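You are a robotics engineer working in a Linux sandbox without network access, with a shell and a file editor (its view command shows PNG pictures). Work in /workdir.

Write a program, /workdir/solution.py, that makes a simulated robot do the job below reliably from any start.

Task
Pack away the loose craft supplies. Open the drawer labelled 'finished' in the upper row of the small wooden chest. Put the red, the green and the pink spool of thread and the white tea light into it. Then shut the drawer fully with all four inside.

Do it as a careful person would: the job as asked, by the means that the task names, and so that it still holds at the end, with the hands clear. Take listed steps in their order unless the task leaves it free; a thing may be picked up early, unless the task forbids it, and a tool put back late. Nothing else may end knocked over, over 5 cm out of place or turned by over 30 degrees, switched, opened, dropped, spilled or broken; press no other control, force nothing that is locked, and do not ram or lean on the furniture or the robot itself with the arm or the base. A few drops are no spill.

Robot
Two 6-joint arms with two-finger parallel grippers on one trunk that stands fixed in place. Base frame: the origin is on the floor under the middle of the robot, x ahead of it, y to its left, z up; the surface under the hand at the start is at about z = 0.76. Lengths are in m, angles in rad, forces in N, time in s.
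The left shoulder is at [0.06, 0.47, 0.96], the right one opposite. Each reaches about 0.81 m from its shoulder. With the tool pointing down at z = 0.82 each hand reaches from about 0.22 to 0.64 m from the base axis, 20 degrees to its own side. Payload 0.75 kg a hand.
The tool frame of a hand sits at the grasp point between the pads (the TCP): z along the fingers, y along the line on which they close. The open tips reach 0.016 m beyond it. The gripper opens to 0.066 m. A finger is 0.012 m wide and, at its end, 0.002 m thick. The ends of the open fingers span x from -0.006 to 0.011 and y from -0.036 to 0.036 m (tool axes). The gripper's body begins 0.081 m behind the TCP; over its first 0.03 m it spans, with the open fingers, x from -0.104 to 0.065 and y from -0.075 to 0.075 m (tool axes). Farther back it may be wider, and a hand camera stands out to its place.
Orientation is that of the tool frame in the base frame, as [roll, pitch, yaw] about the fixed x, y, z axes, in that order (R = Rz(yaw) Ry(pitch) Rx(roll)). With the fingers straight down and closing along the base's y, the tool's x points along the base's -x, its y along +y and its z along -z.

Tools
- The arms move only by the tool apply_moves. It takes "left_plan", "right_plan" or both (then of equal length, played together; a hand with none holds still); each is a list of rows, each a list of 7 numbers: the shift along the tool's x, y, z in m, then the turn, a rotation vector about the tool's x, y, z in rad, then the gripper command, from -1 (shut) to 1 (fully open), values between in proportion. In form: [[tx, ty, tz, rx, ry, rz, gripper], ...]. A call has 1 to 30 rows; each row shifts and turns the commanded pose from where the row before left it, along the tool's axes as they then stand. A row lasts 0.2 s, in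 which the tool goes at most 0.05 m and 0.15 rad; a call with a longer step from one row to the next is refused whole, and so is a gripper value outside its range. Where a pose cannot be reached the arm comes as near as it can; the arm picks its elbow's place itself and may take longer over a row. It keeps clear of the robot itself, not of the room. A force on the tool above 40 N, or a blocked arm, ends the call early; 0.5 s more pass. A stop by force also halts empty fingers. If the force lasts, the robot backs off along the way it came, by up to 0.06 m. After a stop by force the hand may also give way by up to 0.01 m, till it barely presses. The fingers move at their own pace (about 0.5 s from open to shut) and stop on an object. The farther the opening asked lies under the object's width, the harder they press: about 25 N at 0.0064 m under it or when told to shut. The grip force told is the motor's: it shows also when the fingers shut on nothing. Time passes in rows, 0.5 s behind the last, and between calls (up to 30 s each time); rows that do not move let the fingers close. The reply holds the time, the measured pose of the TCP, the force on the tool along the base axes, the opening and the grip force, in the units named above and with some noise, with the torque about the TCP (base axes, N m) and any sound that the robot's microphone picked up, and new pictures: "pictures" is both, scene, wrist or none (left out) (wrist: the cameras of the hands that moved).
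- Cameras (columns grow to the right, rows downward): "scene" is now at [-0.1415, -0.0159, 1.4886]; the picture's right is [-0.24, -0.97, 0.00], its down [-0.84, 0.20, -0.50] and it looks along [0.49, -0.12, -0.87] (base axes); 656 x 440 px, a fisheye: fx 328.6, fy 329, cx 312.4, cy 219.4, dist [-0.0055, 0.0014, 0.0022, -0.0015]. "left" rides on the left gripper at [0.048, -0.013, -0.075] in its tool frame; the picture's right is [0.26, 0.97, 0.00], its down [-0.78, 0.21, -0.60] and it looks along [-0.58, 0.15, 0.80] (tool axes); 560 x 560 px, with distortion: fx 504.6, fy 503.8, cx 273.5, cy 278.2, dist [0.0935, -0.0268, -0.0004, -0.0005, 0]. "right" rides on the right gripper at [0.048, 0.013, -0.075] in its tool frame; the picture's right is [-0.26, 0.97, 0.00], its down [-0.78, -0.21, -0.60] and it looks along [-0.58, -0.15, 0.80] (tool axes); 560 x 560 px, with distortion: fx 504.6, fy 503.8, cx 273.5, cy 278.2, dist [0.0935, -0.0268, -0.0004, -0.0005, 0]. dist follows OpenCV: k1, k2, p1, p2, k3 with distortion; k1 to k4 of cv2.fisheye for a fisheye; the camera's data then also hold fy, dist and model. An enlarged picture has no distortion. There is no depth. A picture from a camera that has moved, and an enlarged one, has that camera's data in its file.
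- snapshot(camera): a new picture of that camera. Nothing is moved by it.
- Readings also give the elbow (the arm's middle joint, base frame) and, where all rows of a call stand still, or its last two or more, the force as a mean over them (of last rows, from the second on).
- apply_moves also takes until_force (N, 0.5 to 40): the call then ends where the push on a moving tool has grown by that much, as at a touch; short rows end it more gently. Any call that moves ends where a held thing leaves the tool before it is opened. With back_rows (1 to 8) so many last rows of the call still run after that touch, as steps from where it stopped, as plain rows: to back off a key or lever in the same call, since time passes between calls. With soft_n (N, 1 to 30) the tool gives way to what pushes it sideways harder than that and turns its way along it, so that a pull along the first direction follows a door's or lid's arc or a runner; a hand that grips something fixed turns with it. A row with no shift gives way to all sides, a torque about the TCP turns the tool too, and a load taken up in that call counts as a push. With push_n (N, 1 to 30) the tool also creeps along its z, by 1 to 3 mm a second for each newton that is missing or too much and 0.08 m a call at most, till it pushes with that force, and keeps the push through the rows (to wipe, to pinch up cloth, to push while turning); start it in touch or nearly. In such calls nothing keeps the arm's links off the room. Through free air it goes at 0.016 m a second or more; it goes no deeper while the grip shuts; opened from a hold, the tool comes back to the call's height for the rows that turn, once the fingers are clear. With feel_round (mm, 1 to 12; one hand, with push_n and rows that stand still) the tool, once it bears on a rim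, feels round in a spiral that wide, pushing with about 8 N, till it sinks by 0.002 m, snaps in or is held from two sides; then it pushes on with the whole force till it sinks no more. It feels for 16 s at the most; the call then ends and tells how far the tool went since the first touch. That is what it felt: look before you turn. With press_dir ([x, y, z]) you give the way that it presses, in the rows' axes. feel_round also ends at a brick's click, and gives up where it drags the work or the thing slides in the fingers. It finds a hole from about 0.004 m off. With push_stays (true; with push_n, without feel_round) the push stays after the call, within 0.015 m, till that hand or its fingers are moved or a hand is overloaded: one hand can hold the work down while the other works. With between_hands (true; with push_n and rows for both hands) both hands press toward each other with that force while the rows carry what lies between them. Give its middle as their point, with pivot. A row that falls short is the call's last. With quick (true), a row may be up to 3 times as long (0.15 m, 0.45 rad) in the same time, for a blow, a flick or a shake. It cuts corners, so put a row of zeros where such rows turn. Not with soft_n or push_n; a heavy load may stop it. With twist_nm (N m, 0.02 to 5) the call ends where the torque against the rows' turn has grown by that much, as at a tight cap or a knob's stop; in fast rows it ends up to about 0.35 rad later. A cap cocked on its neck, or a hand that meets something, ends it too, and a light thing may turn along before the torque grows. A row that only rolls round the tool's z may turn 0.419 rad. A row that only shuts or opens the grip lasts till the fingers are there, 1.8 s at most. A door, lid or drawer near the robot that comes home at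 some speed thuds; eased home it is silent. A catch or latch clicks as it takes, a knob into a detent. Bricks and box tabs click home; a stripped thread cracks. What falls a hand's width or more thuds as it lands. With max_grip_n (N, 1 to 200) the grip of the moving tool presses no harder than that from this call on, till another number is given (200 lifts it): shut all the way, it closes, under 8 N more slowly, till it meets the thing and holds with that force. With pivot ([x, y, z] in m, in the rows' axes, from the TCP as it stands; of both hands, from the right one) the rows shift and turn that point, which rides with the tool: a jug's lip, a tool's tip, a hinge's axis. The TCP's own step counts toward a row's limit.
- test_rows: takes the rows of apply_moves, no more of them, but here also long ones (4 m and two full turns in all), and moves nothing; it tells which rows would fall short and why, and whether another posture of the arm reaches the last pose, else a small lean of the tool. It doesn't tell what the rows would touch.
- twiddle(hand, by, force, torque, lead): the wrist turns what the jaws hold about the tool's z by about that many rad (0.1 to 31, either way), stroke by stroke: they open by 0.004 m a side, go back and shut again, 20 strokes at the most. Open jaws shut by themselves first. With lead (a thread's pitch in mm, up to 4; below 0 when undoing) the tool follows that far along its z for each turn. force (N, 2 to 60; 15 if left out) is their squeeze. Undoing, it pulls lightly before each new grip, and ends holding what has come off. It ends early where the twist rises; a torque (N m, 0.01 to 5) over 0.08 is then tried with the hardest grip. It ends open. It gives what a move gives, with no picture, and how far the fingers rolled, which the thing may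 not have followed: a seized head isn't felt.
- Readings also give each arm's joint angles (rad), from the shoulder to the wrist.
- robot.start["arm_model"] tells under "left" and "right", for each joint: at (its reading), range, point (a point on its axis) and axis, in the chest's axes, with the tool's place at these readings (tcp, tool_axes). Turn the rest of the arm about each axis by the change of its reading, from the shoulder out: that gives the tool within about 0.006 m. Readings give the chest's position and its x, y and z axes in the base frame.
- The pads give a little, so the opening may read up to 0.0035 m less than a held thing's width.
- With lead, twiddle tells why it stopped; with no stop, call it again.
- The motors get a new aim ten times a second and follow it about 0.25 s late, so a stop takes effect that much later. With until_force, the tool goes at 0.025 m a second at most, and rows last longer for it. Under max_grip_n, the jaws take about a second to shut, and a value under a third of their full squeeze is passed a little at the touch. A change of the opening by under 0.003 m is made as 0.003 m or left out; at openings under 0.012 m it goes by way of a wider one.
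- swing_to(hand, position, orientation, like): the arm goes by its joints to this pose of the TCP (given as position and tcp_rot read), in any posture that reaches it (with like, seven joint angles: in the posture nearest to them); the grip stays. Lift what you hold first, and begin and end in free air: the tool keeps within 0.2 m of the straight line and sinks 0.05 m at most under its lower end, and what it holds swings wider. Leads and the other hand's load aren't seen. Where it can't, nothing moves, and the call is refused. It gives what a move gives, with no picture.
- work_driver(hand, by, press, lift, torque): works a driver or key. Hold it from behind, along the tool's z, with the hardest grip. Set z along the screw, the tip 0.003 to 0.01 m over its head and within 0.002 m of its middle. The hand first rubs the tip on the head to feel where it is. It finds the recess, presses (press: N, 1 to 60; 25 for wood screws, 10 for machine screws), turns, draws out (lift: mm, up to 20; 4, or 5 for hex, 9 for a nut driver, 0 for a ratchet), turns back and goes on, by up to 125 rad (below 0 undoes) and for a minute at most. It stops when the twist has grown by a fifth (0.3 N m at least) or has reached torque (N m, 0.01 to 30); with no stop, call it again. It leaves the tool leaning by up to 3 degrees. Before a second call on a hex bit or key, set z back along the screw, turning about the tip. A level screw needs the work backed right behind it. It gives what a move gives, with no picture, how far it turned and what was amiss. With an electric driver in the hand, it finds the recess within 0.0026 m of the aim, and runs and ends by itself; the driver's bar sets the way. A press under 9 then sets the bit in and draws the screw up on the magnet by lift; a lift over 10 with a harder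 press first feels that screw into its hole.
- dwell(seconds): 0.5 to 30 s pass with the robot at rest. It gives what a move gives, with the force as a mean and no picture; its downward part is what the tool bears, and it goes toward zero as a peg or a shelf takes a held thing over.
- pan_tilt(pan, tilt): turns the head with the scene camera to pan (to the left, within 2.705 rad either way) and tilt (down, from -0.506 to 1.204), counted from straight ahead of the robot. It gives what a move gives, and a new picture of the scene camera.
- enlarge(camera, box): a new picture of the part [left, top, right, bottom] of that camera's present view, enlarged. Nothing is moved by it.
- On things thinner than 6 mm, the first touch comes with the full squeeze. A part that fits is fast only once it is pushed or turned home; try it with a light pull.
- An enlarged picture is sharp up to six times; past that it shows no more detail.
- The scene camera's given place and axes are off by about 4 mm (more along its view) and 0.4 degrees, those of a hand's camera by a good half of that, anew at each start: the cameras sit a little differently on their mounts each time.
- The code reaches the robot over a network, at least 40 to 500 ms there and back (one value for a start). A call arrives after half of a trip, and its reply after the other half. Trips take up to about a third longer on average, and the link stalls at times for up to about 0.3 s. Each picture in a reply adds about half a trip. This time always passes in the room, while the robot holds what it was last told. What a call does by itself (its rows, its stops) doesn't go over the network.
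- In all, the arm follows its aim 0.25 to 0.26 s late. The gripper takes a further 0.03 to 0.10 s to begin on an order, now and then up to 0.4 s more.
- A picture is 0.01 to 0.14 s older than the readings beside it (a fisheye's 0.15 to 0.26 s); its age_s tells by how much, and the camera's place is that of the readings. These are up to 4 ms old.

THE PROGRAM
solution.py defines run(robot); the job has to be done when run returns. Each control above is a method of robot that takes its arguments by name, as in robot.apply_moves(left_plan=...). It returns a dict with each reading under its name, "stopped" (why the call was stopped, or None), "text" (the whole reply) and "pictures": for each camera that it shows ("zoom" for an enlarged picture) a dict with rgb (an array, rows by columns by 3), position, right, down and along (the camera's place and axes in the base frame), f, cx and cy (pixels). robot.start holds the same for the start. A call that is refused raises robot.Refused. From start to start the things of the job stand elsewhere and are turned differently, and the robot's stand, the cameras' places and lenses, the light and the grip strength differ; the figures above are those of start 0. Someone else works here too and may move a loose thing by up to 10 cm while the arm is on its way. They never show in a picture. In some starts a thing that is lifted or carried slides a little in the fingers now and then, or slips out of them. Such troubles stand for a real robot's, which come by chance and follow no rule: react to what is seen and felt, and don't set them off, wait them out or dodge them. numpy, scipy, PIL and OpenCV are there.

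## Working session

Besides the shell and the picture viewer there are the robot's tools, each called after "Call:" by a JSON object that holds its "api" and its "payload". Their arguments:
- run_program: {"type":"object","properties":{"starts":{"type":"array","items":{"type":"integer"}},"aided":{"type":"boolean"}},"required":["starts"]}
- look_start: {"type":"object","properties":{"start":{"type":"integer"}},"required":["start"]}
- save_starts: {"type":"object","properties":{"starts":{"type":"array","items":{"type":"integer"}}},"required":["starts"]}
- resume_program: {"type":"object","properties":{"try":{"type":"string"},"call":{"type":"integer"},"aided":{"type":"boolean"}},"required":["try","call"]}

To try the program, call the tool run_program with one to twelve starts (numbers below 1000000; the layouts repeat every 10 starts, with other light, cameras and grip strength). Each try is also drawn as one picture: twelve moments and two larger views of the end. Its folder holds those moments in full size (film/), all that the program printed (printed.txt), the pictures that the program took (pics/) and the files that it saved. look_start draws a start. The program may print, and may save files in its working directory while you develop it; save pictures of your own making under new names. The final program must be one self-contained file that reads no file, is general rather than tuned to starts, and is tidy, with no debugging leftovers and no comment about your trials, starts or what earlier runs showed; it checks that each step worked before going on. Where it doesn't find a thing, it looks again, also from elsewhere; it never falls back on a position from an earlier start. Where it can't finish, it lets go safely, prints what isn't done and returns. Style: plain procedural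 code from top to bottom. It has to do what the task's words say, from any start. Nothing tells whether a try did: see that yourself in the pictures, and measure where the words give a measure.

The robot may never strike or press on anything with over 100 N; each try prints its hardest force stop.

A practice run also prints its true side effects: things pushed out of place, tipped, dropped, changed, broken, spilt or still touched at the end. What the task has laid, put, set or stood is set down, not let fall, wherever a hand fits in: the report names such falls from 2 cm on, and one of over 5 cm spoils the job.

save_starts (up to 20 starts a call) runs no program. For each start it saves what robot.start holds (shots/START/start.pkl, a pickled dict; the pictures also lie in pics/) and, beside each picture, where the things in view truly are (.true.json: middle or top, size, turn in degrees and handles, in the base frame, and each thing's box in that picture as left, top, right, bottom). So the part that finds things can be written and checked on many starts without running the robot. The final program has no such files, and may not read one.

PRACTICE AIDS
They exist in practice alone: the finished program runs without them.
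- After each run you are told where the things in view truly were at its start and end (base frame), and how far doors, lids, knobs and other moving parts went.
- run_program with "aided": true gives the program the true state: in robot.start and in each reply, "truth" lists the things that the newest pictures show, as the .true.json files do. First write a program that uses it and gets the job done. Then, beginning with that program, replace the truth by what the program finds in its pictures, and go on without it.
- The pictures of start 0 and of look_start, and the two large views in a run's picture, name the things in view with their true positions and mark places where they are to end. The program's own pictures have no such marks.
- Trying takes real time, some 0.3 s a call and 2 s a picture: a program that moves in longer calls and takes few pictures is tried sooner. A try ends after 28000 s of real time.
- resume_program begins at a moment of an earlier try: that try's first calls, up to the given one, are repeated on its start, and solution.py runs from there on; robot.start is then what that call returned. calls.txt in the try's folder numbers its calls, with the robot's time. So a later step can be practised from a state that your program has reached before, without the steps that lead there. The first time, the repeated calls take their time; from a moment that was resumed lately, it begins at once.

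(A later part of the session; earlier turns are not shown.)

```bash
cd /workdir; cat src/2_vision.py
```

```text
# Pictures

def make_view(picture):
    """A picture's camera, and its colours measured from those of the wood."""
    rgb = cv2.GaussianBlur(picture['rgb'].astype(np.float32), (0, 0), 1.0) + 4
    red, green, blue = np.moveaxis(np.log(rgb), 2, 0)
    warm, cool = red - green, blue - green
    wood = (cool < -0.2) & (cool > -0.7) & (warm > -0.05) & (warm < 0.5) & (rgb[..., 1] > 70) & (rgb[..., 0] < 250)
    if wood.sum() < 2000:
        wood = rgb[..., 1] >= np.median(rgb[..., 1])
    warm, cool = warm - np.median(warm[wood]), cool - np.median(cool[wood])
    return {'eye': np.array(picture['position']), 'axes': np.column_stack([picture[k] for k in ('right', 'down', 'along')]),
            'focus': np.array([picture['f'], picture.get('fy', picture['f'])]), 'centre': np.array([picture['cx'], picture['cy']]),
            'lens': picture.get('dist', [0.0] * 4), 'fisheye': picture.get('model') == 'fisheye', 'hand': None,
            'rgb': picture['rgb'],  #dev
            'paleness': cool, 'redness': warm + 0.45 * cool, 'blue': blue.copy(), 'light': green - np.median(green[wood]),
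            'hidden': np.zeros(green.shape, np.float32)}


def project(view, points):
    local = (points - view['eye']) @ view['axes']
    flat = local[..., :2] / np.maximum(local[..., 2:], 0.01)
    square, lens = np.sum(flat * flat, -1, keepdims=True), view['lens']
    if view['fisheye']:
        radius = np.sqrt(square) + 1e-12
        angle = np.arctan(radius)
        scale = angle / radius * (1 + sum(k * angle ** (2 * i + 2) for i, k in enumerate(lens)))
    else:
        square = np.minimum(square, 1.5)
        scale = 1 + lens[0] * square + lens[1] * square ** 2
    return flat * scale * view['focus'] + view['centre']


def sample(image, pixels, outside=0.0):
    flat = pixels.reshape(-1, pixels.shape[-2], 2).astype(np.float32)
    parts = [cv2.remap(image, flat[i:i + 30000], None, cv2.INTER_LINEAR, borderValue=outside) for i in range(0, len(flat), 30000)]
    return np.concatenate(parts).reshape(pixels.shape[:-1])


def cover(image, pixels):
    cv2.fillConvexPoly(image, cv2.convexHull(np.clip(pixels, -5000, 5000).astype(np.int32)), 1.0)


def corrected(job, view, state=None):
    """The view with its camera where it truly is."""
    state = job['state'] if state is None else state
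    if view['hand'] is None:
        error = state[HEAD_ERROR]
        return dict(view, eye=view['eye'] + view['axes'] @ error[3:], axes=view['axes'] @ turn(error[:3]))
    position, rotation = true_pose(job, view['hand'], view['angles'], state)
    position, rotation = position + state[LOOK_ERROR][3:], turn(state[LOOK_ERROR][:3]) @ rotation
    return dict(view, eye=position + rotation @ view['eye'], axes=rotation @ view['axes'])


def finger_tip(gap, depth):
    """The corners of a finger's outline, from its tip back by depth, in the tool frame."""
    near, far = np.array([0.0089, gap / 2, 0.016]), np.array([-0.0015, gap / 2, 0.016])
    return np.array([near + depth * np.array([0.135, 0.65, -1]), near, far, far + depth * np.array([-0.355, 0.097, -1])])


def hand_view(job, hand):
    """A new picture of the hand's camera, placed in the tool frame, with the fingers masked."""
    arm = job[hand]
    reply = send(job, hand, [[0] * 6 + [arm['grip']]], pictures='wrist')
    view = make_view(reply['pictures'][hand])
    rotation = Rotation.from_euler('xyz', reply[hand + '_tcp_rot']).as_matrix()
    view.update(hand=hand, angles=arm['angles'], axes=rotation.T @ view['axes'],
                eye=rotation.T @ (view['eye'] - reply[hand + '_position']) + arm['mount'])
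    if arm['measured']:
        mask_fingers(view, arm['gap'])
    return view


def mask_fingers(view, gap):
    corners = np.vstack([finger_tip(gap, 0.06), [[0.022, gap / 2 + 0.006, -0.044]]])
    for side in (1, -1):
        cover(view['hidden'], project(view, corners * [1, side, 1]))
    view['hidden'] = cv2.dilate(view['hidden'], np.ones((7, 7)))


def aim_head(job, pan, tilt):
    job['head'] = make_view(job['robot'].pan_tilt(pan=pan, tilt=tilt)['pictures']['scene'])


def head_view(job, point, half):
    """An enlarged picture of the head camera, half pixels to each side of the point."""
    size = np.array(job['head']['light'].shape[::-1])
    middle = np.clip(project(job['head'], np.array(point)), half, size - half)
    box = [int(x) for x in np.r_[middle - half, middle + half]]
    return make_view(job['robot'].enlarge(camera='scene', box=box)['pictures']['zoom'])


# Outlines

def outward(loops):
    along = unit(np.roll(loops, -1, -2) - np.roll(loops, 1, -2))
    normals = np.stack([along[..., 1], -along[..., 0]], -1)
    return normals * np.sign(np.sum(normals * (loops - loops.mean(-2, keepdims=True)), (-2, -1), keepdims=True))


def polygon(corners, counts):
    """Points along a closed polygon, and which of them lie clear of its corners."""
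    sides = [np.linspace(a, b, n, endpoint=False) for a, b, n in zip(corners, np.roll(corners, -1, 0), counts)]
    return np.vstack(sides), np.concatenate([np.arange(n) > 0 for n in counts]).astype(float)


def contrast(view, feature, inner, outer, signs, most):
    """How far the feature falls from the inner to the outer pixels, summed over an outline."""
    free = sample(view['hidden'], inner, 1.0) + sample(view['hidden'], outer, 1.0) < 0.01
    return np.sum(np.clip((sample(feature, inner) - sample(feature, outer)) * signs, -most, most) * free, -1)


def fit_outline(view, feature, outline, signs, mean, covariance, ranges, least, start=None):
    """Fit the values that outline() turns into loops of pixels to the feature's edges.

    signs is 1 where the feature is higher inside, -1 where it is lower and 0 for unused points.
    Gives the values, their covariance, the number of points on an edge and their share of those in view.
    """
    root, signs = np.linalg.cholesky(covariance), signs.ravel()
    x = np.zeros(len(mean)) if start is None else np.linalg.solve(root, start - mean)
    for width in ranges:
        loops = outline(mean + root @ x)
        pixels, normals = loops.reshape(-1, 2), outward(loops).reshape(-1, 2)
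        steps = np.arange(-width - 1.5, width + 1.6, 0.5)
        lines = pixels[:, None] + normals[:, None] * steps[:, None]
        profiles, blocked = sample(feature, lines) * signs[:, None], sample(view['hidden'], lines, 1.0) > 0.01
        falls = (profiles[:, :-6] - profiles[:, 6:]) * ~(blocked[:, :-6] | blocked[:, 6:])
        steps = steps[3:-3]
        best = np.argmax(falls * (1 - 0.4 * (steps / width) ** 2), 1)
        peaks = falls[np.arange(len(pixels)), best]
        weights = np.maximum(falls - 0.6 * peaks[:, None], 0) * (np.abs(steps - steps[best, None]) < 2.6)
        offsets = weights @ steps / np.maximum(weights.sum(1), 1e-9)
        seen = (signs != 0) & ~blocked[:, len(steps) // 2:len(steps) // 2 + 7].any(1)
        found = seen & (peaks > least)
        slopes = np.stack([np.sum((outline(mean + root @ (x + 0.01 * e)).reshape(-1, 2) - pixels) * normals, 1) / 0.01
                           for e in np.eye(len(x))], 1)
        change = np.zeros(len(x))
        for scale in (width, width / 2, width / 4, width / 4):
            weights = found / (1 + ((offsets - slopes @ change) / max(scale, 1.0)) ** 2) ** 2 / 2
            information = slopes.T @ (slopes * weights[:, None]) + np.eye(len(x))
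            change = np.linalg.solve(information, slopes.T @ (weights * offsets) - x)
        x = x + change
    hits = int(np.sum(found & (np.abs(offsets - slopes @ change) < 0.5 * width)))
    note_fit(view, outline(mean + root @ x), pixels + normals * offsets[:, None], found, np.abs(offsets - slopes @ change) < 0.5 * width)  #dev
    return mean + root @ x, root @ np.linalg.inv(information) @ root.T, hits, hits / max(seen.sum(), 1)


def measure_mount(job, view):
    """Find where the hand's camera truly sits, from the outline of the open fingers."""
    arm = job[view['hand']]
    loop, signs = polygon(finger_tip(arm['gap'], 0.02), (10, 8, 10, 4))
    loops, signs = np.array([loop, loop * [1, -1, 1]]), np.tile(-signs * (np.arange(32) < 28), 2)
    shift, _, _, share = fit_outline(view, view['light'], lambda x: project(view, loops - x), signs,
                                     np.zeros(3), np.eye(3) * 0.003 ** 2, (30, 15, 8, 4), 0.15)
    note('mount', np.round(shift * 1000, 1), share)  #dev
    if share > 0.6:
        arm['mount'], arm['measured'], view['eye'] = shift, True, view['eye'] + shift
        mask_fingers(view, arm['gap'])


# The chest

def front_outlines(state, eye):
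    """The outlines of the six labels and the six knobs as seen from the eye, and their signs."""
    origin, axes = chest_frame(state)
    fronts = CELLS - np.outer(state[DRAWN_OUT], [1, 0, 0])
    label, label_signs = polygon(LABEL_HALF * [[0, -1, -1], [0, 1, -1], [0, 1, 1], [0, -1, 1]], (11, 5, 11, 5))
    sight = unit(fronts + KNOB - (eye - origin) @ axes)
    across = unit(np.cross(sight, UP))
    angles = np.linspace(0, 2 * np.pi, 32, endpoint=False)[:, None]
    normals = across[:, None] * np.cos(angles) + np.cross(sight, across)[:, None] * np.sin(angles)
    knobs = KNOB + 0.0045 * normals + 0.0052 * unit(normals * [0, 1, 1]) + 0.0006 * np.tanh(normals * [8, 0, 0])
    loops = np.concatenate([fronts[:, None] + LABEL + label, fronts[:, None] + knobs])
    return origin + loops @ axes.T, np.vstack([np.tile(label_signs, (6, 1)), -1.0 * (normals[..., 0] < 0.25)])


def front_pixels(job, view, state):
    view = corrected(job, view, state)
    return project(view, front_outlines(state, view['eye'])[0])


def drawer_shade(job, view, out, length):
    """The part of the picture that is filled by this length of the drawer, counted from its face."""
    shade = np.zeros_like(view['hidden'])
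    corners = itertools.product((-0.009 - out, length - out), (-0.061, 0.061), (0.007, 0.097))
    cover(shade, project(view, at_cell(job, np.array(list(corners)))))
    return shade


def front_signs(job, view, state):
    """The signs of the front's outlines, without the points that the open drawer hides."""
    view = corrected(job, view, state)
    points, signs = front_outlines(state, view['eye'])
    out = 0.0 if job['drawer'] is None else state[DRAWN_OUT][job['drawer']]
    if out > 0.01:
        shade = drawer_shade(job, view, out, out)
        others = np.arange(12) % 6 != job['drawer']
        signs[others] *= sample(shade, project(view, points))[others] < 0.5
    return signs


def front_contrast(view, loops, signs):
    normals = outward(loops)
    size = np.sum((loops - loops.mean(-2, keepdims=True)) * normals, -1).min(-1)[..., None, None]
    inner, outer = [(loops + share * size * normals)[..., ::2, :] for share in (-0.4, 0.5)]
    return inner.reshape(*loops.shape[:-3], -1, 2), outer.reshape(*loops.shape[:-3], -1, 2), signs[:, ::2].ravel()


def fit_front(job, view, guess, least_hits=60):
    """Measure the chest's front in this view, from a guess of the state, and learn from it."""
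    def outline(state):
        return front_pixels(job, view, state)

    known = job['state'], job['covariance']
    state = fit_outline(view, view['paleness'], outline, front_signs(job, view, guess), *known, (16, 10, 6), 0.05, guess)[0]
    state, covariance, hits, share = fit_outline(view, view['blue'], outline, front_signs(job, view, state), *known, (5, 3, 3), 0.06, state)
    note('front', view['hand'], hits, round(share, 2), 'look', np.round(state[LOOK_ERROR] / LOOK_DOUBT, 1), 'out', np.round(state[DRAWN_OUT] * 1000, 1))  #dev
    if hits < least_hits or share < 0.7:
        return False
    state[LOOK_ERROR], covariance[LOOK_ERROR], covariance[:, LOOK_ERROR] = 0, 0, 0
    covariance[LOOK_ERROR, LOOK_ERROR] = np.diag(np.square(LOOK_DOUBT))
    job['state'], job['covariance'] = state, (covariance + covariance.T) / 2
    return True


def measure_front(job, view):
    """Search a hand camera's view for the chest's front, shifted and rolled, then fit it."""
    hand, state = view['hand'], job['state']
    doubt = np.sqrt(np.diag(job['covariance'])[JOINT_ERRORS[hand]][5])
    grid = np.arange(-20, 21) * (4.0 if doubt > 0.03 else 2.0)
    shifts = np.stack(np.meshgrid(grid, grid), -1).reshape(-1, 1, 2)
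    signs, best = front_signs(job, view, state), (-np.inf,)
    for roll in np.arange(-6, 7) * 0.03 if doubt > 0.03 else [0.0]:
        guess = state.copy()
        guess[JOINT_ERRORS[hand]][5] += roll
        loops = front_pixels(job, view, guess)
        inner, outer, used = front_contrast(view, loops, signs)
        scores = contrast(view, view['paleness'], inner + shifts, outer + shifts, used, 0.2)
        if scores.max() > best[0]:
            best = scores.max(), guess, loops + shifts[np.argmax(scores)]
    _, guess, wanted = best
    visible = (sample(view['hidden'], wanted, 1.0) < 0.01) & (signs != 0)
    if visible.sum() < 40:
        return False
    root, pixels = np.linalg.cholesky(job['covariance']), front_pixels(job, view, guess)[visible]
    slopes = np.stack([(front_pixels(job, view, guess + 0.01 * e)[visible] - pixels).ravel() / 0.01 for e in root.T], 1)
    change = np.linalg.solve(slopes.T @ slopes + 400 * np.eye(len(root)), slopes.T @ (wanted[visible] - pixels).ravel())
    return fit_front(job, view, guess + root @ change)


def search_front(job, view, state, xs, ys, yaws):
    """Of these places of the chest, the one at which its labels and knobs stand out most."""
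    seen, state, best = corrected(job, view), state.copy(), (-np.inf,)
    for x, yaw in itertools.product(xs, yaws):
        state[CHEST] = x, 0.0, table_height(job), yaw
        points, signs = front_outlines(state, seen['eye'] - [0, np.mean(ys), 0])
        loops = project(seen, points[None, :, ::2] + np.outer(ys, [0, 1, 0])[:, None, None])
        scores = contrast(view, view['paleness'], *front_contrast(view, loops, signs[:, ::2]), 0.2)
        if scores.max() > best[0]:
            best = scores.max(), (x, ys[np.argmax(scores)], table_height(job), yaw)
    return best[1]


def find_chest(job):
    """Search the table for the six labels and knobs, looking in several directions if need be."""
    for pan in (0.05, 0.45, -0.35):
        aim_head(job, pan, 0.85)
        middle = job['head']['eye'][:2] + 0.6 * np.array([np.cos(pan), np.sin(pan)])
        view = head_view(job, [*middle, TABLE + 0.05], 170)
        places = np.arange(0.42, 0.68, 0.006), middle[1] + np.arange(-0.36, 0.36, 0.006), np.arange(-3, 4) * 0.07
        job['state'][CHEST] = search_front(job, view, job['state'], *places)
        if fit_front(job, head_view(job, job['state'][CHEST][:3] + 0.09 * UP, 75), job['state'], 160):
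            return
    raise RuntimeError('the chest of drawers was not found')


def doubt_chest(job, out, spread):
    """Allow for the chest having been nudged by about spread, and for its drawer standing about out."""
    i, doubt = DRAWN_OUT.start + job['drawer'], np.zeros(len(DOUBT))
    job['state'][i], job['covariance'][i], job['covariance'][:, i] = out, 0, 0
    doubt[CHEST], doubt[i] = (spread, spread, 0, 4 * spread), 0.005
    job['covariance'] += np.diag(doubt ** 2)


def measure_drawer(job):
    """Measure with the head camera where the chest stands now and how far the drawer is out."""
    view = head_view(job, at_cell(job, [-0.04, -0.8 * CELLS[job['drawer']][1], -0.01]), 90)
    for spread in (0.001, 0.015):
        state, outs, scores = job['state'].copy(), np.arange(0, DRAWER_TRAVEL + 0.004, 0.002), []
        if spread > 0.001:
            x, y, _, yaw = state[CHEST]
            grid = np.arange(-15, 16) * 0.004
            state[CHEST] = search_front(job, view, state, x + grid, y + grid, yaw + 5 * grid[::2])
        own = np.arange(12) % 6 == job['drawer']
        signs = front_outlines(state, view['eye'])[1][own]
        for out in outs:
            state[DRAWN_OUT][job['drawer']] = out
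            scores.append(contrast(view, view['paleness'], *front_contrast(view, front_pixels(job, view, state)[own], signs), 0.2))
        state[DRAWN_OUT][job['drawer']] = outs[np.argmax(scores)]
        doubt_chest(job, outs[np.argmax(scores)], spread)
        if max(scores) > 1.0 and fit_front(job, view, state, 140):
            return
    raise RuntimeError('the drawer could not be made out')


def read_labels(job):
    """Choose the drawer of the upper row whose label reads 'finished'."""
    word = np.array([[letter == '#' for letter in line] for line in WORD], np.float32)
    word = cv2.GaussianBlur(word, (0, 0), 0.8)
    y, z = np.meshgrid(np.arange(0.028, -0.028, -0.0006), np.arange(0.0084, -0.0085, -0.0006))
    origin, axes = chest_frame(job['state'])
    likeness = []
    for cell in CELLS[:3]:
        view = corrected(job, head_view(job, origin + axes @ (cell + LABEL), 55))
        label = origin + (cell + LABEL + np.stack([0 * y, y, z], -1)) @ axes.T
        ink = -sample(view['light'], project(view, label))
        note_ink(ink)  #dev
        likeness.append(cv2.matchTemplate(ink, word, cv2.TM_CCOEFF_NORMED).max())
    note('labels', np.round(likeness, 2))  #dev
    if max(likeness) < 0.72:
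        raise RuntimeError("no drawer of the upper row reads 'finished'")
    job['drawer'] = int(np.argmax(likeness))


# The things

def thing_outline(name, middle, axis, eye):
    """The outline of a tea light's wax or of a spool's visible thread, and its signs."""
    if name == TEA_LIGHT:
        shape, signs = np.c_[np.linspace(0, 2 * np.pi, 44, endpoint=False), np.full(44, 0.0073), np.full(44, 0.019)], np.ones(44)
    else:
        parts = [((-1.2, -0.016, 0.0125), (1.2, -0.016, 0.0125), 12), ((1.47, -0.015, 0.0125), (1.47, 0.005, 0.0125), 10),
                 ((0.95, 0.016, 0.014), (-0.95, 0.016, 0.014), 12), ((-1.47, 0.005, 0.0125), (-1.47, -0.015, 0.0125), 10)]
        shape = np.vstack([np.linspace(a, b, n) for a, b, n in parts])
        signs = np.concatenate([np.r_[0, np.ones(n - 2), 0] for _, _, n in parts])
    sight = eye - middle
    axis = axis * np.where(np.sum(axis * sight, -1, keepdims=True) < 0, -1, 1)
    across = unit(np.cross(axis, sight))[..., None, :]
    axis, (angle, along, radius) = axis[..., None, :], shape.T[..., None]
    return middle[..., None, :] + along * axis + radius * (np.cos(angle) * np.cross(across, axis) + np.sin(angle) * across), signs


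def likeness_to(view, name):
    """For each pixel, from 0 to 1, how much its colour is the thing's."""
    def rise(values, low, high):
        return np.clip((values - low) / (high - low), 0, 1)

    def near(values):
        return cv2.dilate(cv2.blur(values, (3, 3)), np.ones((9, 9)), iterations=3 if view['hand'] else 1)

    redness, paleness = view['redness'], view['paleness']
    if name == TEA_LIGHT:
        return rise(paleness, 0.0, 0.26) * rise(-np.abs(redness), -0.3, -0.15) * rise(view['light'], -1.3, -0.8)
    if name == 'green spool':
        return rise(-redness, 0.08, 0.5)
    near_red = near(rise(cv2.blur(redness - 0.6 * paleness, (5, 5) if view['hand'] else (1, 1)), 0.56, 0.72))
    if name == 'red spool':
        return rise(redness, 0.1, 0.6) * near_red
    return rise(redness, 0.08, 0.42) * near(rise(redness, 0.2, 0.4) * rise(paleness, 0.0, 0.12)) * (1 - near_red)


def fit_thing(view, name, likeness, middle, axis, doubt, width):
    """Fit a thing's middle and axis; doubt gives their spreads, 3 for each."""
    def outline(x):
        return project(view, thing_outline(name, x[:3], turn(x[3:]) @ axis, view['eye'])[0])

    signs = thing_outline(name, middle, axis, view['eye'])[1]
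    ranges = [max(share * width, 3.0) for share in (1, 0.6, 0.35, 0.25)]
    x, _, hits, share = fit_outline(view, likeness, outline, signs, np.r_[middle, 0, 0, 0], np.diag(np.square(doubt)), ranges, 0.12)
    loop = outline(x)
    inner, outer = [loop.mean(0) + scale * (loop - loop.mean(0)) for scale in (0.6, 1.35)]
    filled = contrast(view, likeness, inner, outer, signs, 1.0) * share / max(hits, 1)
    return {'middle': x[:3], 'axis': turn(x[3:]) @ axis, 'hits': hits, 'share': share, 'filled': filled}


def best_match(view, name, likeness, middles, axes, doubts):
    """Try the thing at all these places, and fit the likeliest few. None if none of them fits well."""
    points, signs = thing_outline(name, middles, axes, view['eye'])
    loops = project(view, points[:, signs > 0][:, ::2])
    centres = loops.mean(1, keepdims=True)
    scores = contrast(view, likeness, centres + 0.75 * (loops - centres), centres + 1.3 * (loops - centres), 1.0, 0.7)
    fits = []
    for _ in range(4):
        i = np.argmax(scores)
        if scores[i] < 3:
            break
        width = 0.005 * view['focus'][0] / np.linalg.norm(middles[i] - view['eye'])
        fits.append(fit_thing(view, name, likeness, middles[i], axes[i], doubts[i], width))
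        scores[(np.linalg.norm(middles - middles[i], axis=1) < 0.015) & (np.abs(axes @ axes[i]) > 0.8)] = 0
    note_match(view, name, fits)  #dev
    fits = [fit for fit in fits if fit['share'] > 0.7 and fit['hits'] >= 16]
    return max(fits, key=lambda fit: fit['hits'] * fit['share']) if fits else None


def find_thing(job, view, name, around, within, floor):
    """Look for a thing that stands or lies on a surface of this height, near a point."""
    view, (radius, height, _) = dict(corrected(job, view), hidden=view['hidden'].copy()), THINGS[name]
    for other, thing in known_things(job).items():
        if other != name and np.linalg.norm(thing['middle'] - view['eye']) < np.linalg.norm(around - view['eye']) + max(within):
            cover(view['hidden'], project(view, thing_points(other, thing, 0.001)))
    likeness = likeness_to(view, name)
    x, y = [around[i] + np.arange(-within[i], within[i], 0.003) for i in (0, 1)]
    places = np.stack(np.meshgrid(x, y, [floor]), -1).reshape(-1, 3)
    ways = [(UP, height / 2, [0.004, 0.004, 0.002, 0.01, 0.01, 0.01])]
    if name != TEA_LIGHT:
        ways += [(turn([0, 0, yaw])[:, 0], radius, [0.004, 0.004, 0.002, 0.01, 0.01, 0.3]) for yaw in np.arange(8) * np.pi / 8]
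    size = int(0.016 * view['focus'][0] / max(np.linalg.norm(around - view['eye']), 0.1))
    likely = cv2.dilate(cv2.blur(likeness, (size // 3 + 1,) * 2), np.ones((size, size)))
    tries = [(middle, axis, doubt) for axis, lift, doubt in ways
             for middle in (places + lift * UP)[sample(likely, project(view, places + lift * UP)[:, None])[:, 0] > 0.45]]
    return best_match(view, name, likeness, *map(np.array, zip(*tries))) if tries else None


def find_on_table(job, view, name, around, within):
    """Look for a thing on the table, passing over the drawer and what is in it."""
    shade = drawer_shade(job, corrected(job, view), drawn_out(job), drawn_out(job))
    thing = find_thing(job, dict(view, hidden=view['hidden'] + shade), name, around, within, table_height(job))
    return thing if thing and thing['share'] + thing['filled'] > 1.35 else None


def behind_face(job, view, point):
    """The view with the drawer's face masked, if that stands between the camera and the point."""
    seen = corrected(job, view)
    face = at_drawer(job, [-0.004, 0, 0.094])
    if seen['eye'][0] < face[0] < point[0] and point[2] < face[2] < seen['eye'][2]:
        return dict(view, hidden=view['hidden'] + drawer_shade(job, seen, drawn_out(job), 0.001))
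    return view
```

```bash
cd /workdir; cat src/3_plan.py
```

```text
# Room for the hand

def frame_points(first, second):
    """Points along the edges of a block between two sections, each (x from, x to, y from, y to, z)."""
    ends = [np.array([(x0, y0, z), (x1, y0, z), (x1, y1, z), (x0, y1, z)]) for x0, x1, y0, y1, z in (first, second)]
    edges = [*zip(*ends), *zip(ends[0], np.roll(ends[0], 1, 0))]
    return np.vstack([np.linspace(a, b, int(np.linalg.norm(b - a) / 0.007) + 2) for a, b in edges])


def hand_points(hand, gap, load=None):
    """Points on the fingers, the rail, the cameras' mounts, the wrist and the load, in the tool frame."""
    def section(depth):
        return -0.002 - 0.37 * depth, 0.009 + 0.27 * depth, gap / 2, gap / 2 + 0.002 + 0.41 * depth, 0.016 - depth

    depths = (0.0, 0.02, 0.035, 0.05, 0.065, 0.07)
    finger = [frame_points(section(a), section(b)) for a, b in zip(depths, depths[1:])]
    finger.append(frame_points(section(0.07), (-0.02, 0.02, gap / 2, gap / 2 + 0.026, -0.075)))
    blocks = [(-0.022, 0.022, -0.075, 0.075, -0.075, -0.105), (0.038, 0.062, -0.023, -0.003, -0.071, -0.094),
              (-0.115, -0.063, -0.022, 0.022, -0.092, -0.135), (-0.035, 0.035, -0.035, 0.035, -0.13, -0.235)]
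    body = [frame_points((*block[:4], block[4]), (*block[:4], block[5])) for block in blocks]
    points = np.vstack(finger + [part * [1, -1, 1] for part in finger] + body) * [1, SIDE[hand], 1]
    return np.vstack([points, thing_points(load['name'], load)]) if load else points


def obstacles(job, without=None, out=None):
    """Table and chest as boxes (from and to in x, y, z) and the things as cylinders, in the chest's frame."""
    origin, axes = chest_frame(job['state'])
    outs = job['state'][DRAWN_OUT].copy()
    outs[job['drawer']] = outs[job['drawer']] if out is None else out
    x, y, z = CELLS[job['drawer']] - [outs[job['drawer']], 0, 0]
    boxes = [(-1, 1, -2, 2, -0.1, -0.006), (0, 0.17, -0.196, y - 0.06, 0, 0.2), (0, 0.17, y + 0.06, 0.196, 0, 0.2),
             (0, 0.17, -0.196, 0.196, 0.192, 0.2), (0, 0.17, -0.196, 0.196, 0, z), (x, 0, y - 0.057, y + 0.057, z, z + 0.003),
             (x, x + 0.16, y + 0.052, y + 0.06, z, z + 0.067), (x, x + 0.16, y - 0.06, y - 0.052, z, z + 0.067),
             (x + 0.153, x + 0.17, y - 0.06, y + 0.06, z, z + 0.067)]
    for (_, y, z), x in zip(CELLS, -outs):
        boxes += [(x - 0.008, x, y - 0.058, y + 0.058, z + 0.012, z + 0.094), (x - 0.03, x, y - 0.01, y + 0.01, z + 0.029, z + 0.049)]
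    return np.array(boxes, np.float32), [(name, (thing['middle'] - origin) @ axes, thing['axis'] @ axes)
                                         for name, thing in known_things(job).items() if name != without]


def room(job, points, poses, solids, enough=0.03):
    """For each pose, the least distance from these points of the tool frame to the solids."""
    def distance(beyond):
        return (np.sqrt(np.sum(np.maximum(beyond, 0) ** 2, 0)) + np.minimum(beyond.max(0), 0)).min(1, initial=enough)

    def near(low, high):
        return placed[..., np.all((most > low - enough) & (least < high + enough), 1)]

    origin, axes = chest_frame(job['state'])
    placed = (axes.T @ poses[1]).astype(np.float32) @ points.T.astype(np.float32)
    placed = np.moveaxis(placed + ((poses[0] - origin) @ axes).astype(np.float32)[..., None], 1, 0)
    least, most = placed.min(1, initial=np.inf).T, placed.max(1, initial=-np.inf).T
    rooms = []
    for box in solids[0]:
        part = near(box[0::2], box[1::2])
        rooms.append(distance(np.maximum(box[0::2, None, None] - part, part - box[1::2, None, None])))
    for name, middle, axis in solids[1]:
        part = near(middle - 0.025, middle + 0.025) - middle[:, None, None]
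        along = np.tensordot(axis, part, 1)
        across = np.sqrt(np.maximum(np.sum(part ** 2, 0) - along ** 2, 0))
        rooms.append(distance(np.array([across - THINGS[name][0], np.abs(along) - THINGS[name][1] / 2])))
    return np.min(rooms, 0)


def route(job, hand, goal):
    """Poses that lead to the goal in straight moves with room all round, or None."""
    arm, start, solids = job[hand], true_pose(job, hand), obstacles(job)
    points = hand_points(hand, arm['gap'], arm['load'])
    tight = room(job, points, stacked([start, goal]), solids)

    def clear(first, second):
        poses = blend(first, second, np.linspace(0, 1, int(span(first, second) / 0.012) + 2))
        if not in_reach(job, hand, poses, REACH + 0.004)[1:-1].all():
            return False
        wanted = [least + 0.2 * np.linalg.norm(poses[0] - end[0], axis=1) for least, end in zip(tight, (start, goal))]
        return bool(np.all(room(job, points, poses, solids) > np.minimum(np.minimum(*wanted), 0.022) - 0.003))

    def grow(tree, stop):
        """Join the stop to the tree's root or to one of its nearest ends. Gives the way from the root, or None."""
        for way in [tree[0]] + sorted(tree[1:], key=lambda way: span(way[-1], stop))[:3]:
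            if clear(way[-1], stop):
                tree.append(way + [stop])
                return tree[-1]
        return None

    if clear(start, goal):
        return [goal]
    trees = [[start]], [[goal]]
    for spread in (0.05, 0.08):
        positions, rotations = blend(start, goal, np.clip(job['chance'].uniform(-0.3, 1.3, 500), 0, 1))
        stops = positions + job['chance'].normal([-0.03, 0, 0.03], spread, (500, 3)), turn(job['chance'].normal(0, 2.5 * spread, (500, 3))) @ rotations
        usable = (stops[0][:, 0] > 0.24) & in_reach(job, hand, stops) & (room(job, points, stops, solids) > 0.025)
        for stop in sorted(itertools.compress(zip(*stops), usable), key=lambda stop: span(start, stop) + span(stop, goal))[::2]:
            first, second = [grow(tree, stop) for tree in trees]
            if first and second:
                way, short = first + second[-2::-1], [0]
                while short[-1] < len(way) - 1:
                    short.append(next(i for i in range(len(way) - 1, 0, -1) if i == short[-1] + 1 or clear(way[short[-1]], way[i])))
                return [way[i] for i in short[1:]]
    return None


def backed(poses, way):
    """The poses drawn back by this way in the tool's frame."""
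    return poses[0] - poses[1] @ way, poses[1]


def approach(hand, poses):
    """A far and a near pose before a grasp, from which the hand's camera sees the place."""
    return backed(poses, [-0.022, 0.005 * SIDE[hand], 0.095]), backed(poses, [-0.007, 0.0, 0.04])


def open_gap(name):
    return 2 * THINGS[name][0] + 0.024


def plan_on_table(job, hand, name, point, tilts, offset=PADS, out=None, yaws=None):
    """The best pose that has offset (tool frame) at the point, or None. The first tilt is the one wanted."""
    bearing = np.arctan2(*(point - job[hand]['points'][1])[1::-1])
    yaws = np.arange(-9, 10) * 0.15 if yaws is None else (np.array(yaws) - bearing + np.pi) % (2 * np.pi) - np.pi
    yaw, tilt = [part.ravel() for part in np.meshgrid(yaws, tilts)]
    rotations = attitude(bearing + yaw, tilt)
    poses = point - rotations @ offset, rotations
    steps, points, solids = [poses, *approach(hand, poses)], hand_points(hand, open_gap(name)), obstacles(job, name, out)
    usable = np.all([in_reach(job, hand, step) for step in steps], 0) & (np.abs(yaw) < 2.0)
    if not usable.any():
        return None
    rooms = np.min([room(job, points, step, solids, 0.015) for step in steps], 0)
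    costs = 0.03 * np.abs(tilt - tilts[0]) + 0.003 * np.abs(yaw) + 0.1 * np.maximum(stretch(job, hand, poses) - 0.56, 0)
    costs += job['chance'].normal(0, 0.002 * job['failures'], len(costs))
    usable &= rooms >= 0.006
    best = np.argmax(rooms - costs + usable)
    return (poses[0][best], poses[1][best]) if usable[best] else None


def askew(load, rotations):
    return np.arccos(np.minimum(np.abs((rotations @ load['axis'])[..., 2]), 1.0))


def load_depth(load, rotations):
    """How far the load reaches below its middle."""
    radius, height, _ = THINGS[load['name']]
    return height / 2 * np.cos(askew(load, rotations)) + radius * np.sin(askew(load, rotations))


def loose_gap(name):
    return 2 * THINGS[name][0] + 0.006


def plan_in_drawer(job, hand, load):
    """The poses that take the load from above the drawer to its berth, and the least room on that way.

    A setting is the load's x and y in the drawer, its height over the floor, and the hand's yaw, tilt and lean.
    The berth is chosen first, then the way out of it, step by step.
    """
    points, solids = hand_points(hand, loose_gap(load['name']), load), obstacles(job)
    mirror = np.array([1, SIDE[hand], 1, SIDE[hand], 1, SIDE[hand]])

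    def poses_of(settings):
        settings = settings * mirror
        rotations = facing_chest(job, *settings[:, 3:].T)
        middles = at_drawer(job, settings[:, :3] + np.outer(DRAWER_FLOOR + load_depth(load, rotations), UP))
        return middles - rotations @ load['middle'], rotations

    def improve(start, spread, weights, enough, rounds):
        best = start
        for share in 0.65 ** np.arange(rounds):
            settings = np.vstack([best, best + share * np.array(spread) * job['chance'].normal(size=(150, 6))])
            settings[:, 2] = np.maximum(settings[:, 2], 0)
            poses, costs = poses_of(settings), np.linalg.norm((settings - start) * weights, axis=1)
            rooms = room(job, points, poses, solids, enough) - np.maximum(stretch(job, hand, poses) - REACH + 0.002, 0)
            rooms -= 0.05 * ~in_reach(job, hand, poses, 1.0)
            if not way:
                costs += 0.04 * askew(load, poses[1]) ** 2
            elif start[2] < 0.025 and way[-1][0][2] < 0.015:
                costs += 1.5 * np.abs(np.sum((poses[0] - poses_of(way[0][0][None])[0]) * poses[1][..., 1], 1))
            i = np.argmax(rooms + 2 * np.minimum(rooms - 0.003, 0) - costs)
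            best = settings[i]
        return best, rooms[i]

    way, setting = [], np.insert(BERTHS[load['name']], 2, 0.0)
    way.append(improve(setting, [0.008, 0.008, 0.003, 0.15, 0.12, 0.08], [0.45, 0.25, 0.7, 0.003, 0.001, 0.003], 0.007, 8))
    while way[-1][0][2] < 0.068:
        setting = way[-1][0].copy()
        if setting[0] > 0.1 and setting[2] < 0.02:
            setting[0], setting[2], spread = setting[0] - 0.01, max(setting[2], 0.006), [0, 0.003, 0.002, 0.04, 0.07, 0.04]
        else:
            setting[2], spread = setting[2] + 0.012, [0.004, 0.003, 0, 0.04, 0.05, 0.04]
        way.append(improve(setting, spread, [0.2, 0.2, 0.2, 0.01, 0.01, 0.01], 0.01 + 0.1 * setting[2], 5))
    settings, rooms = stacked(way[::-1])
    note('  way', load['name'][:5], np.round(settings[-1], 3), np.round(settings[0], 2), np.round(rooms * 1000).astype(int))  #dev
    return list(zip(*poses_of(settings))), rooms.min()


def stands(thing):
    return abs(thing['axis'][2]) > 0.7


def grip_point(name, thing):
    return thing['middle'] + UP * (THINGS[name][2] if stands(thing) else 0.002)


def plan_grasp(job, hand, name, tilts, out=None):
    thing = job['things'][name]
    yaws = None if stands(thing) else np.arctan2(thing['axis'][1], thing['axis'][0]) + np.array([0, np.pi])
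    return plan_on_table(job, hand, name, grip_point(name, thing), tilts, out=out, yaws=yaws)


def load_of(name, thing, pose):
    """The thing in the frame of the tool that holds it."""
    return {'name': name, 'middle': pose[1].T @ (thing['middle'] - pose[0]) * [1, 0, 1], 'axis': unit(pose[1].T @ thing['axis'] * [1, 0, 1])}


def berth_tilts(name):
    return BERTHS[name][3] + np.array([0.0, -0.08, 0.08])


def bare(job, point):
    """Whether the last survey shows nothing but wood round this point of the table."""
    view, grid = corrected(job, job['survey']), np.arange(-0.045, 0.046, 0.003)
    pixels = project(view, point + np.stack([*np.meshgrid(grid, grid), np.zeros((len(grid),) * 2)], -1))
    odd = (np.abs(sample(view['redness'], pixels, 1.0)) > 0.15) | (sample(view['paleness'], pixels) > 0.2)
    return np.mean(odd | (sample(view['light'], pixels) < -0.7)) < 0.005


def plan_setting(job, hand, load, near):
    """The pose that sets the load on a bare place, upright if it can be, where the drawer's hand takes it well."""
    name, placer = load['name'], job['placer']
    tilt = np.arctan(load['axis'][0] / load['axis'][2])
    if not -0.9 < tilt < 1.1:
        tilt = (tilt % np.pi) - np.pi / 2
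    tilt = np.clip(tilt, -0.7, 0.9)
    lift = load_depth(load, attitude(0.0, tilt))
    places = [on_table(job, x, SIDE[placer] * y) for x in np.arange(-0.26, -0.14, 0.025) for y in np.arange(-0.18, 0.3, 0.03)]
    others = [thing['middle'] for other, thing in job['things'].items() if other != name]
    fallback = None
    for place in sorted(places, key=lambda place: np.linalg.norm(place - near)):
        if all(np.linalg.norm(place - middle) > 0.085 for middle in others) and bare(job, place):
            setting = plan_on_table(job, hand, name, place + lift * UP, [tilt], load['middle'])
            point = place + (THINGS[name][1] / 2 + THINGS[name][2]) * UP
            taking = setting and plan_on_table(job, placer, name, point, berth_tilts(name)[:1], out=DRAWER_TRAVEL)
            if taking and stretch(job, placer, taking) < 0.565:
                return setting
            fallback = fallback or setting
    return fallback
```

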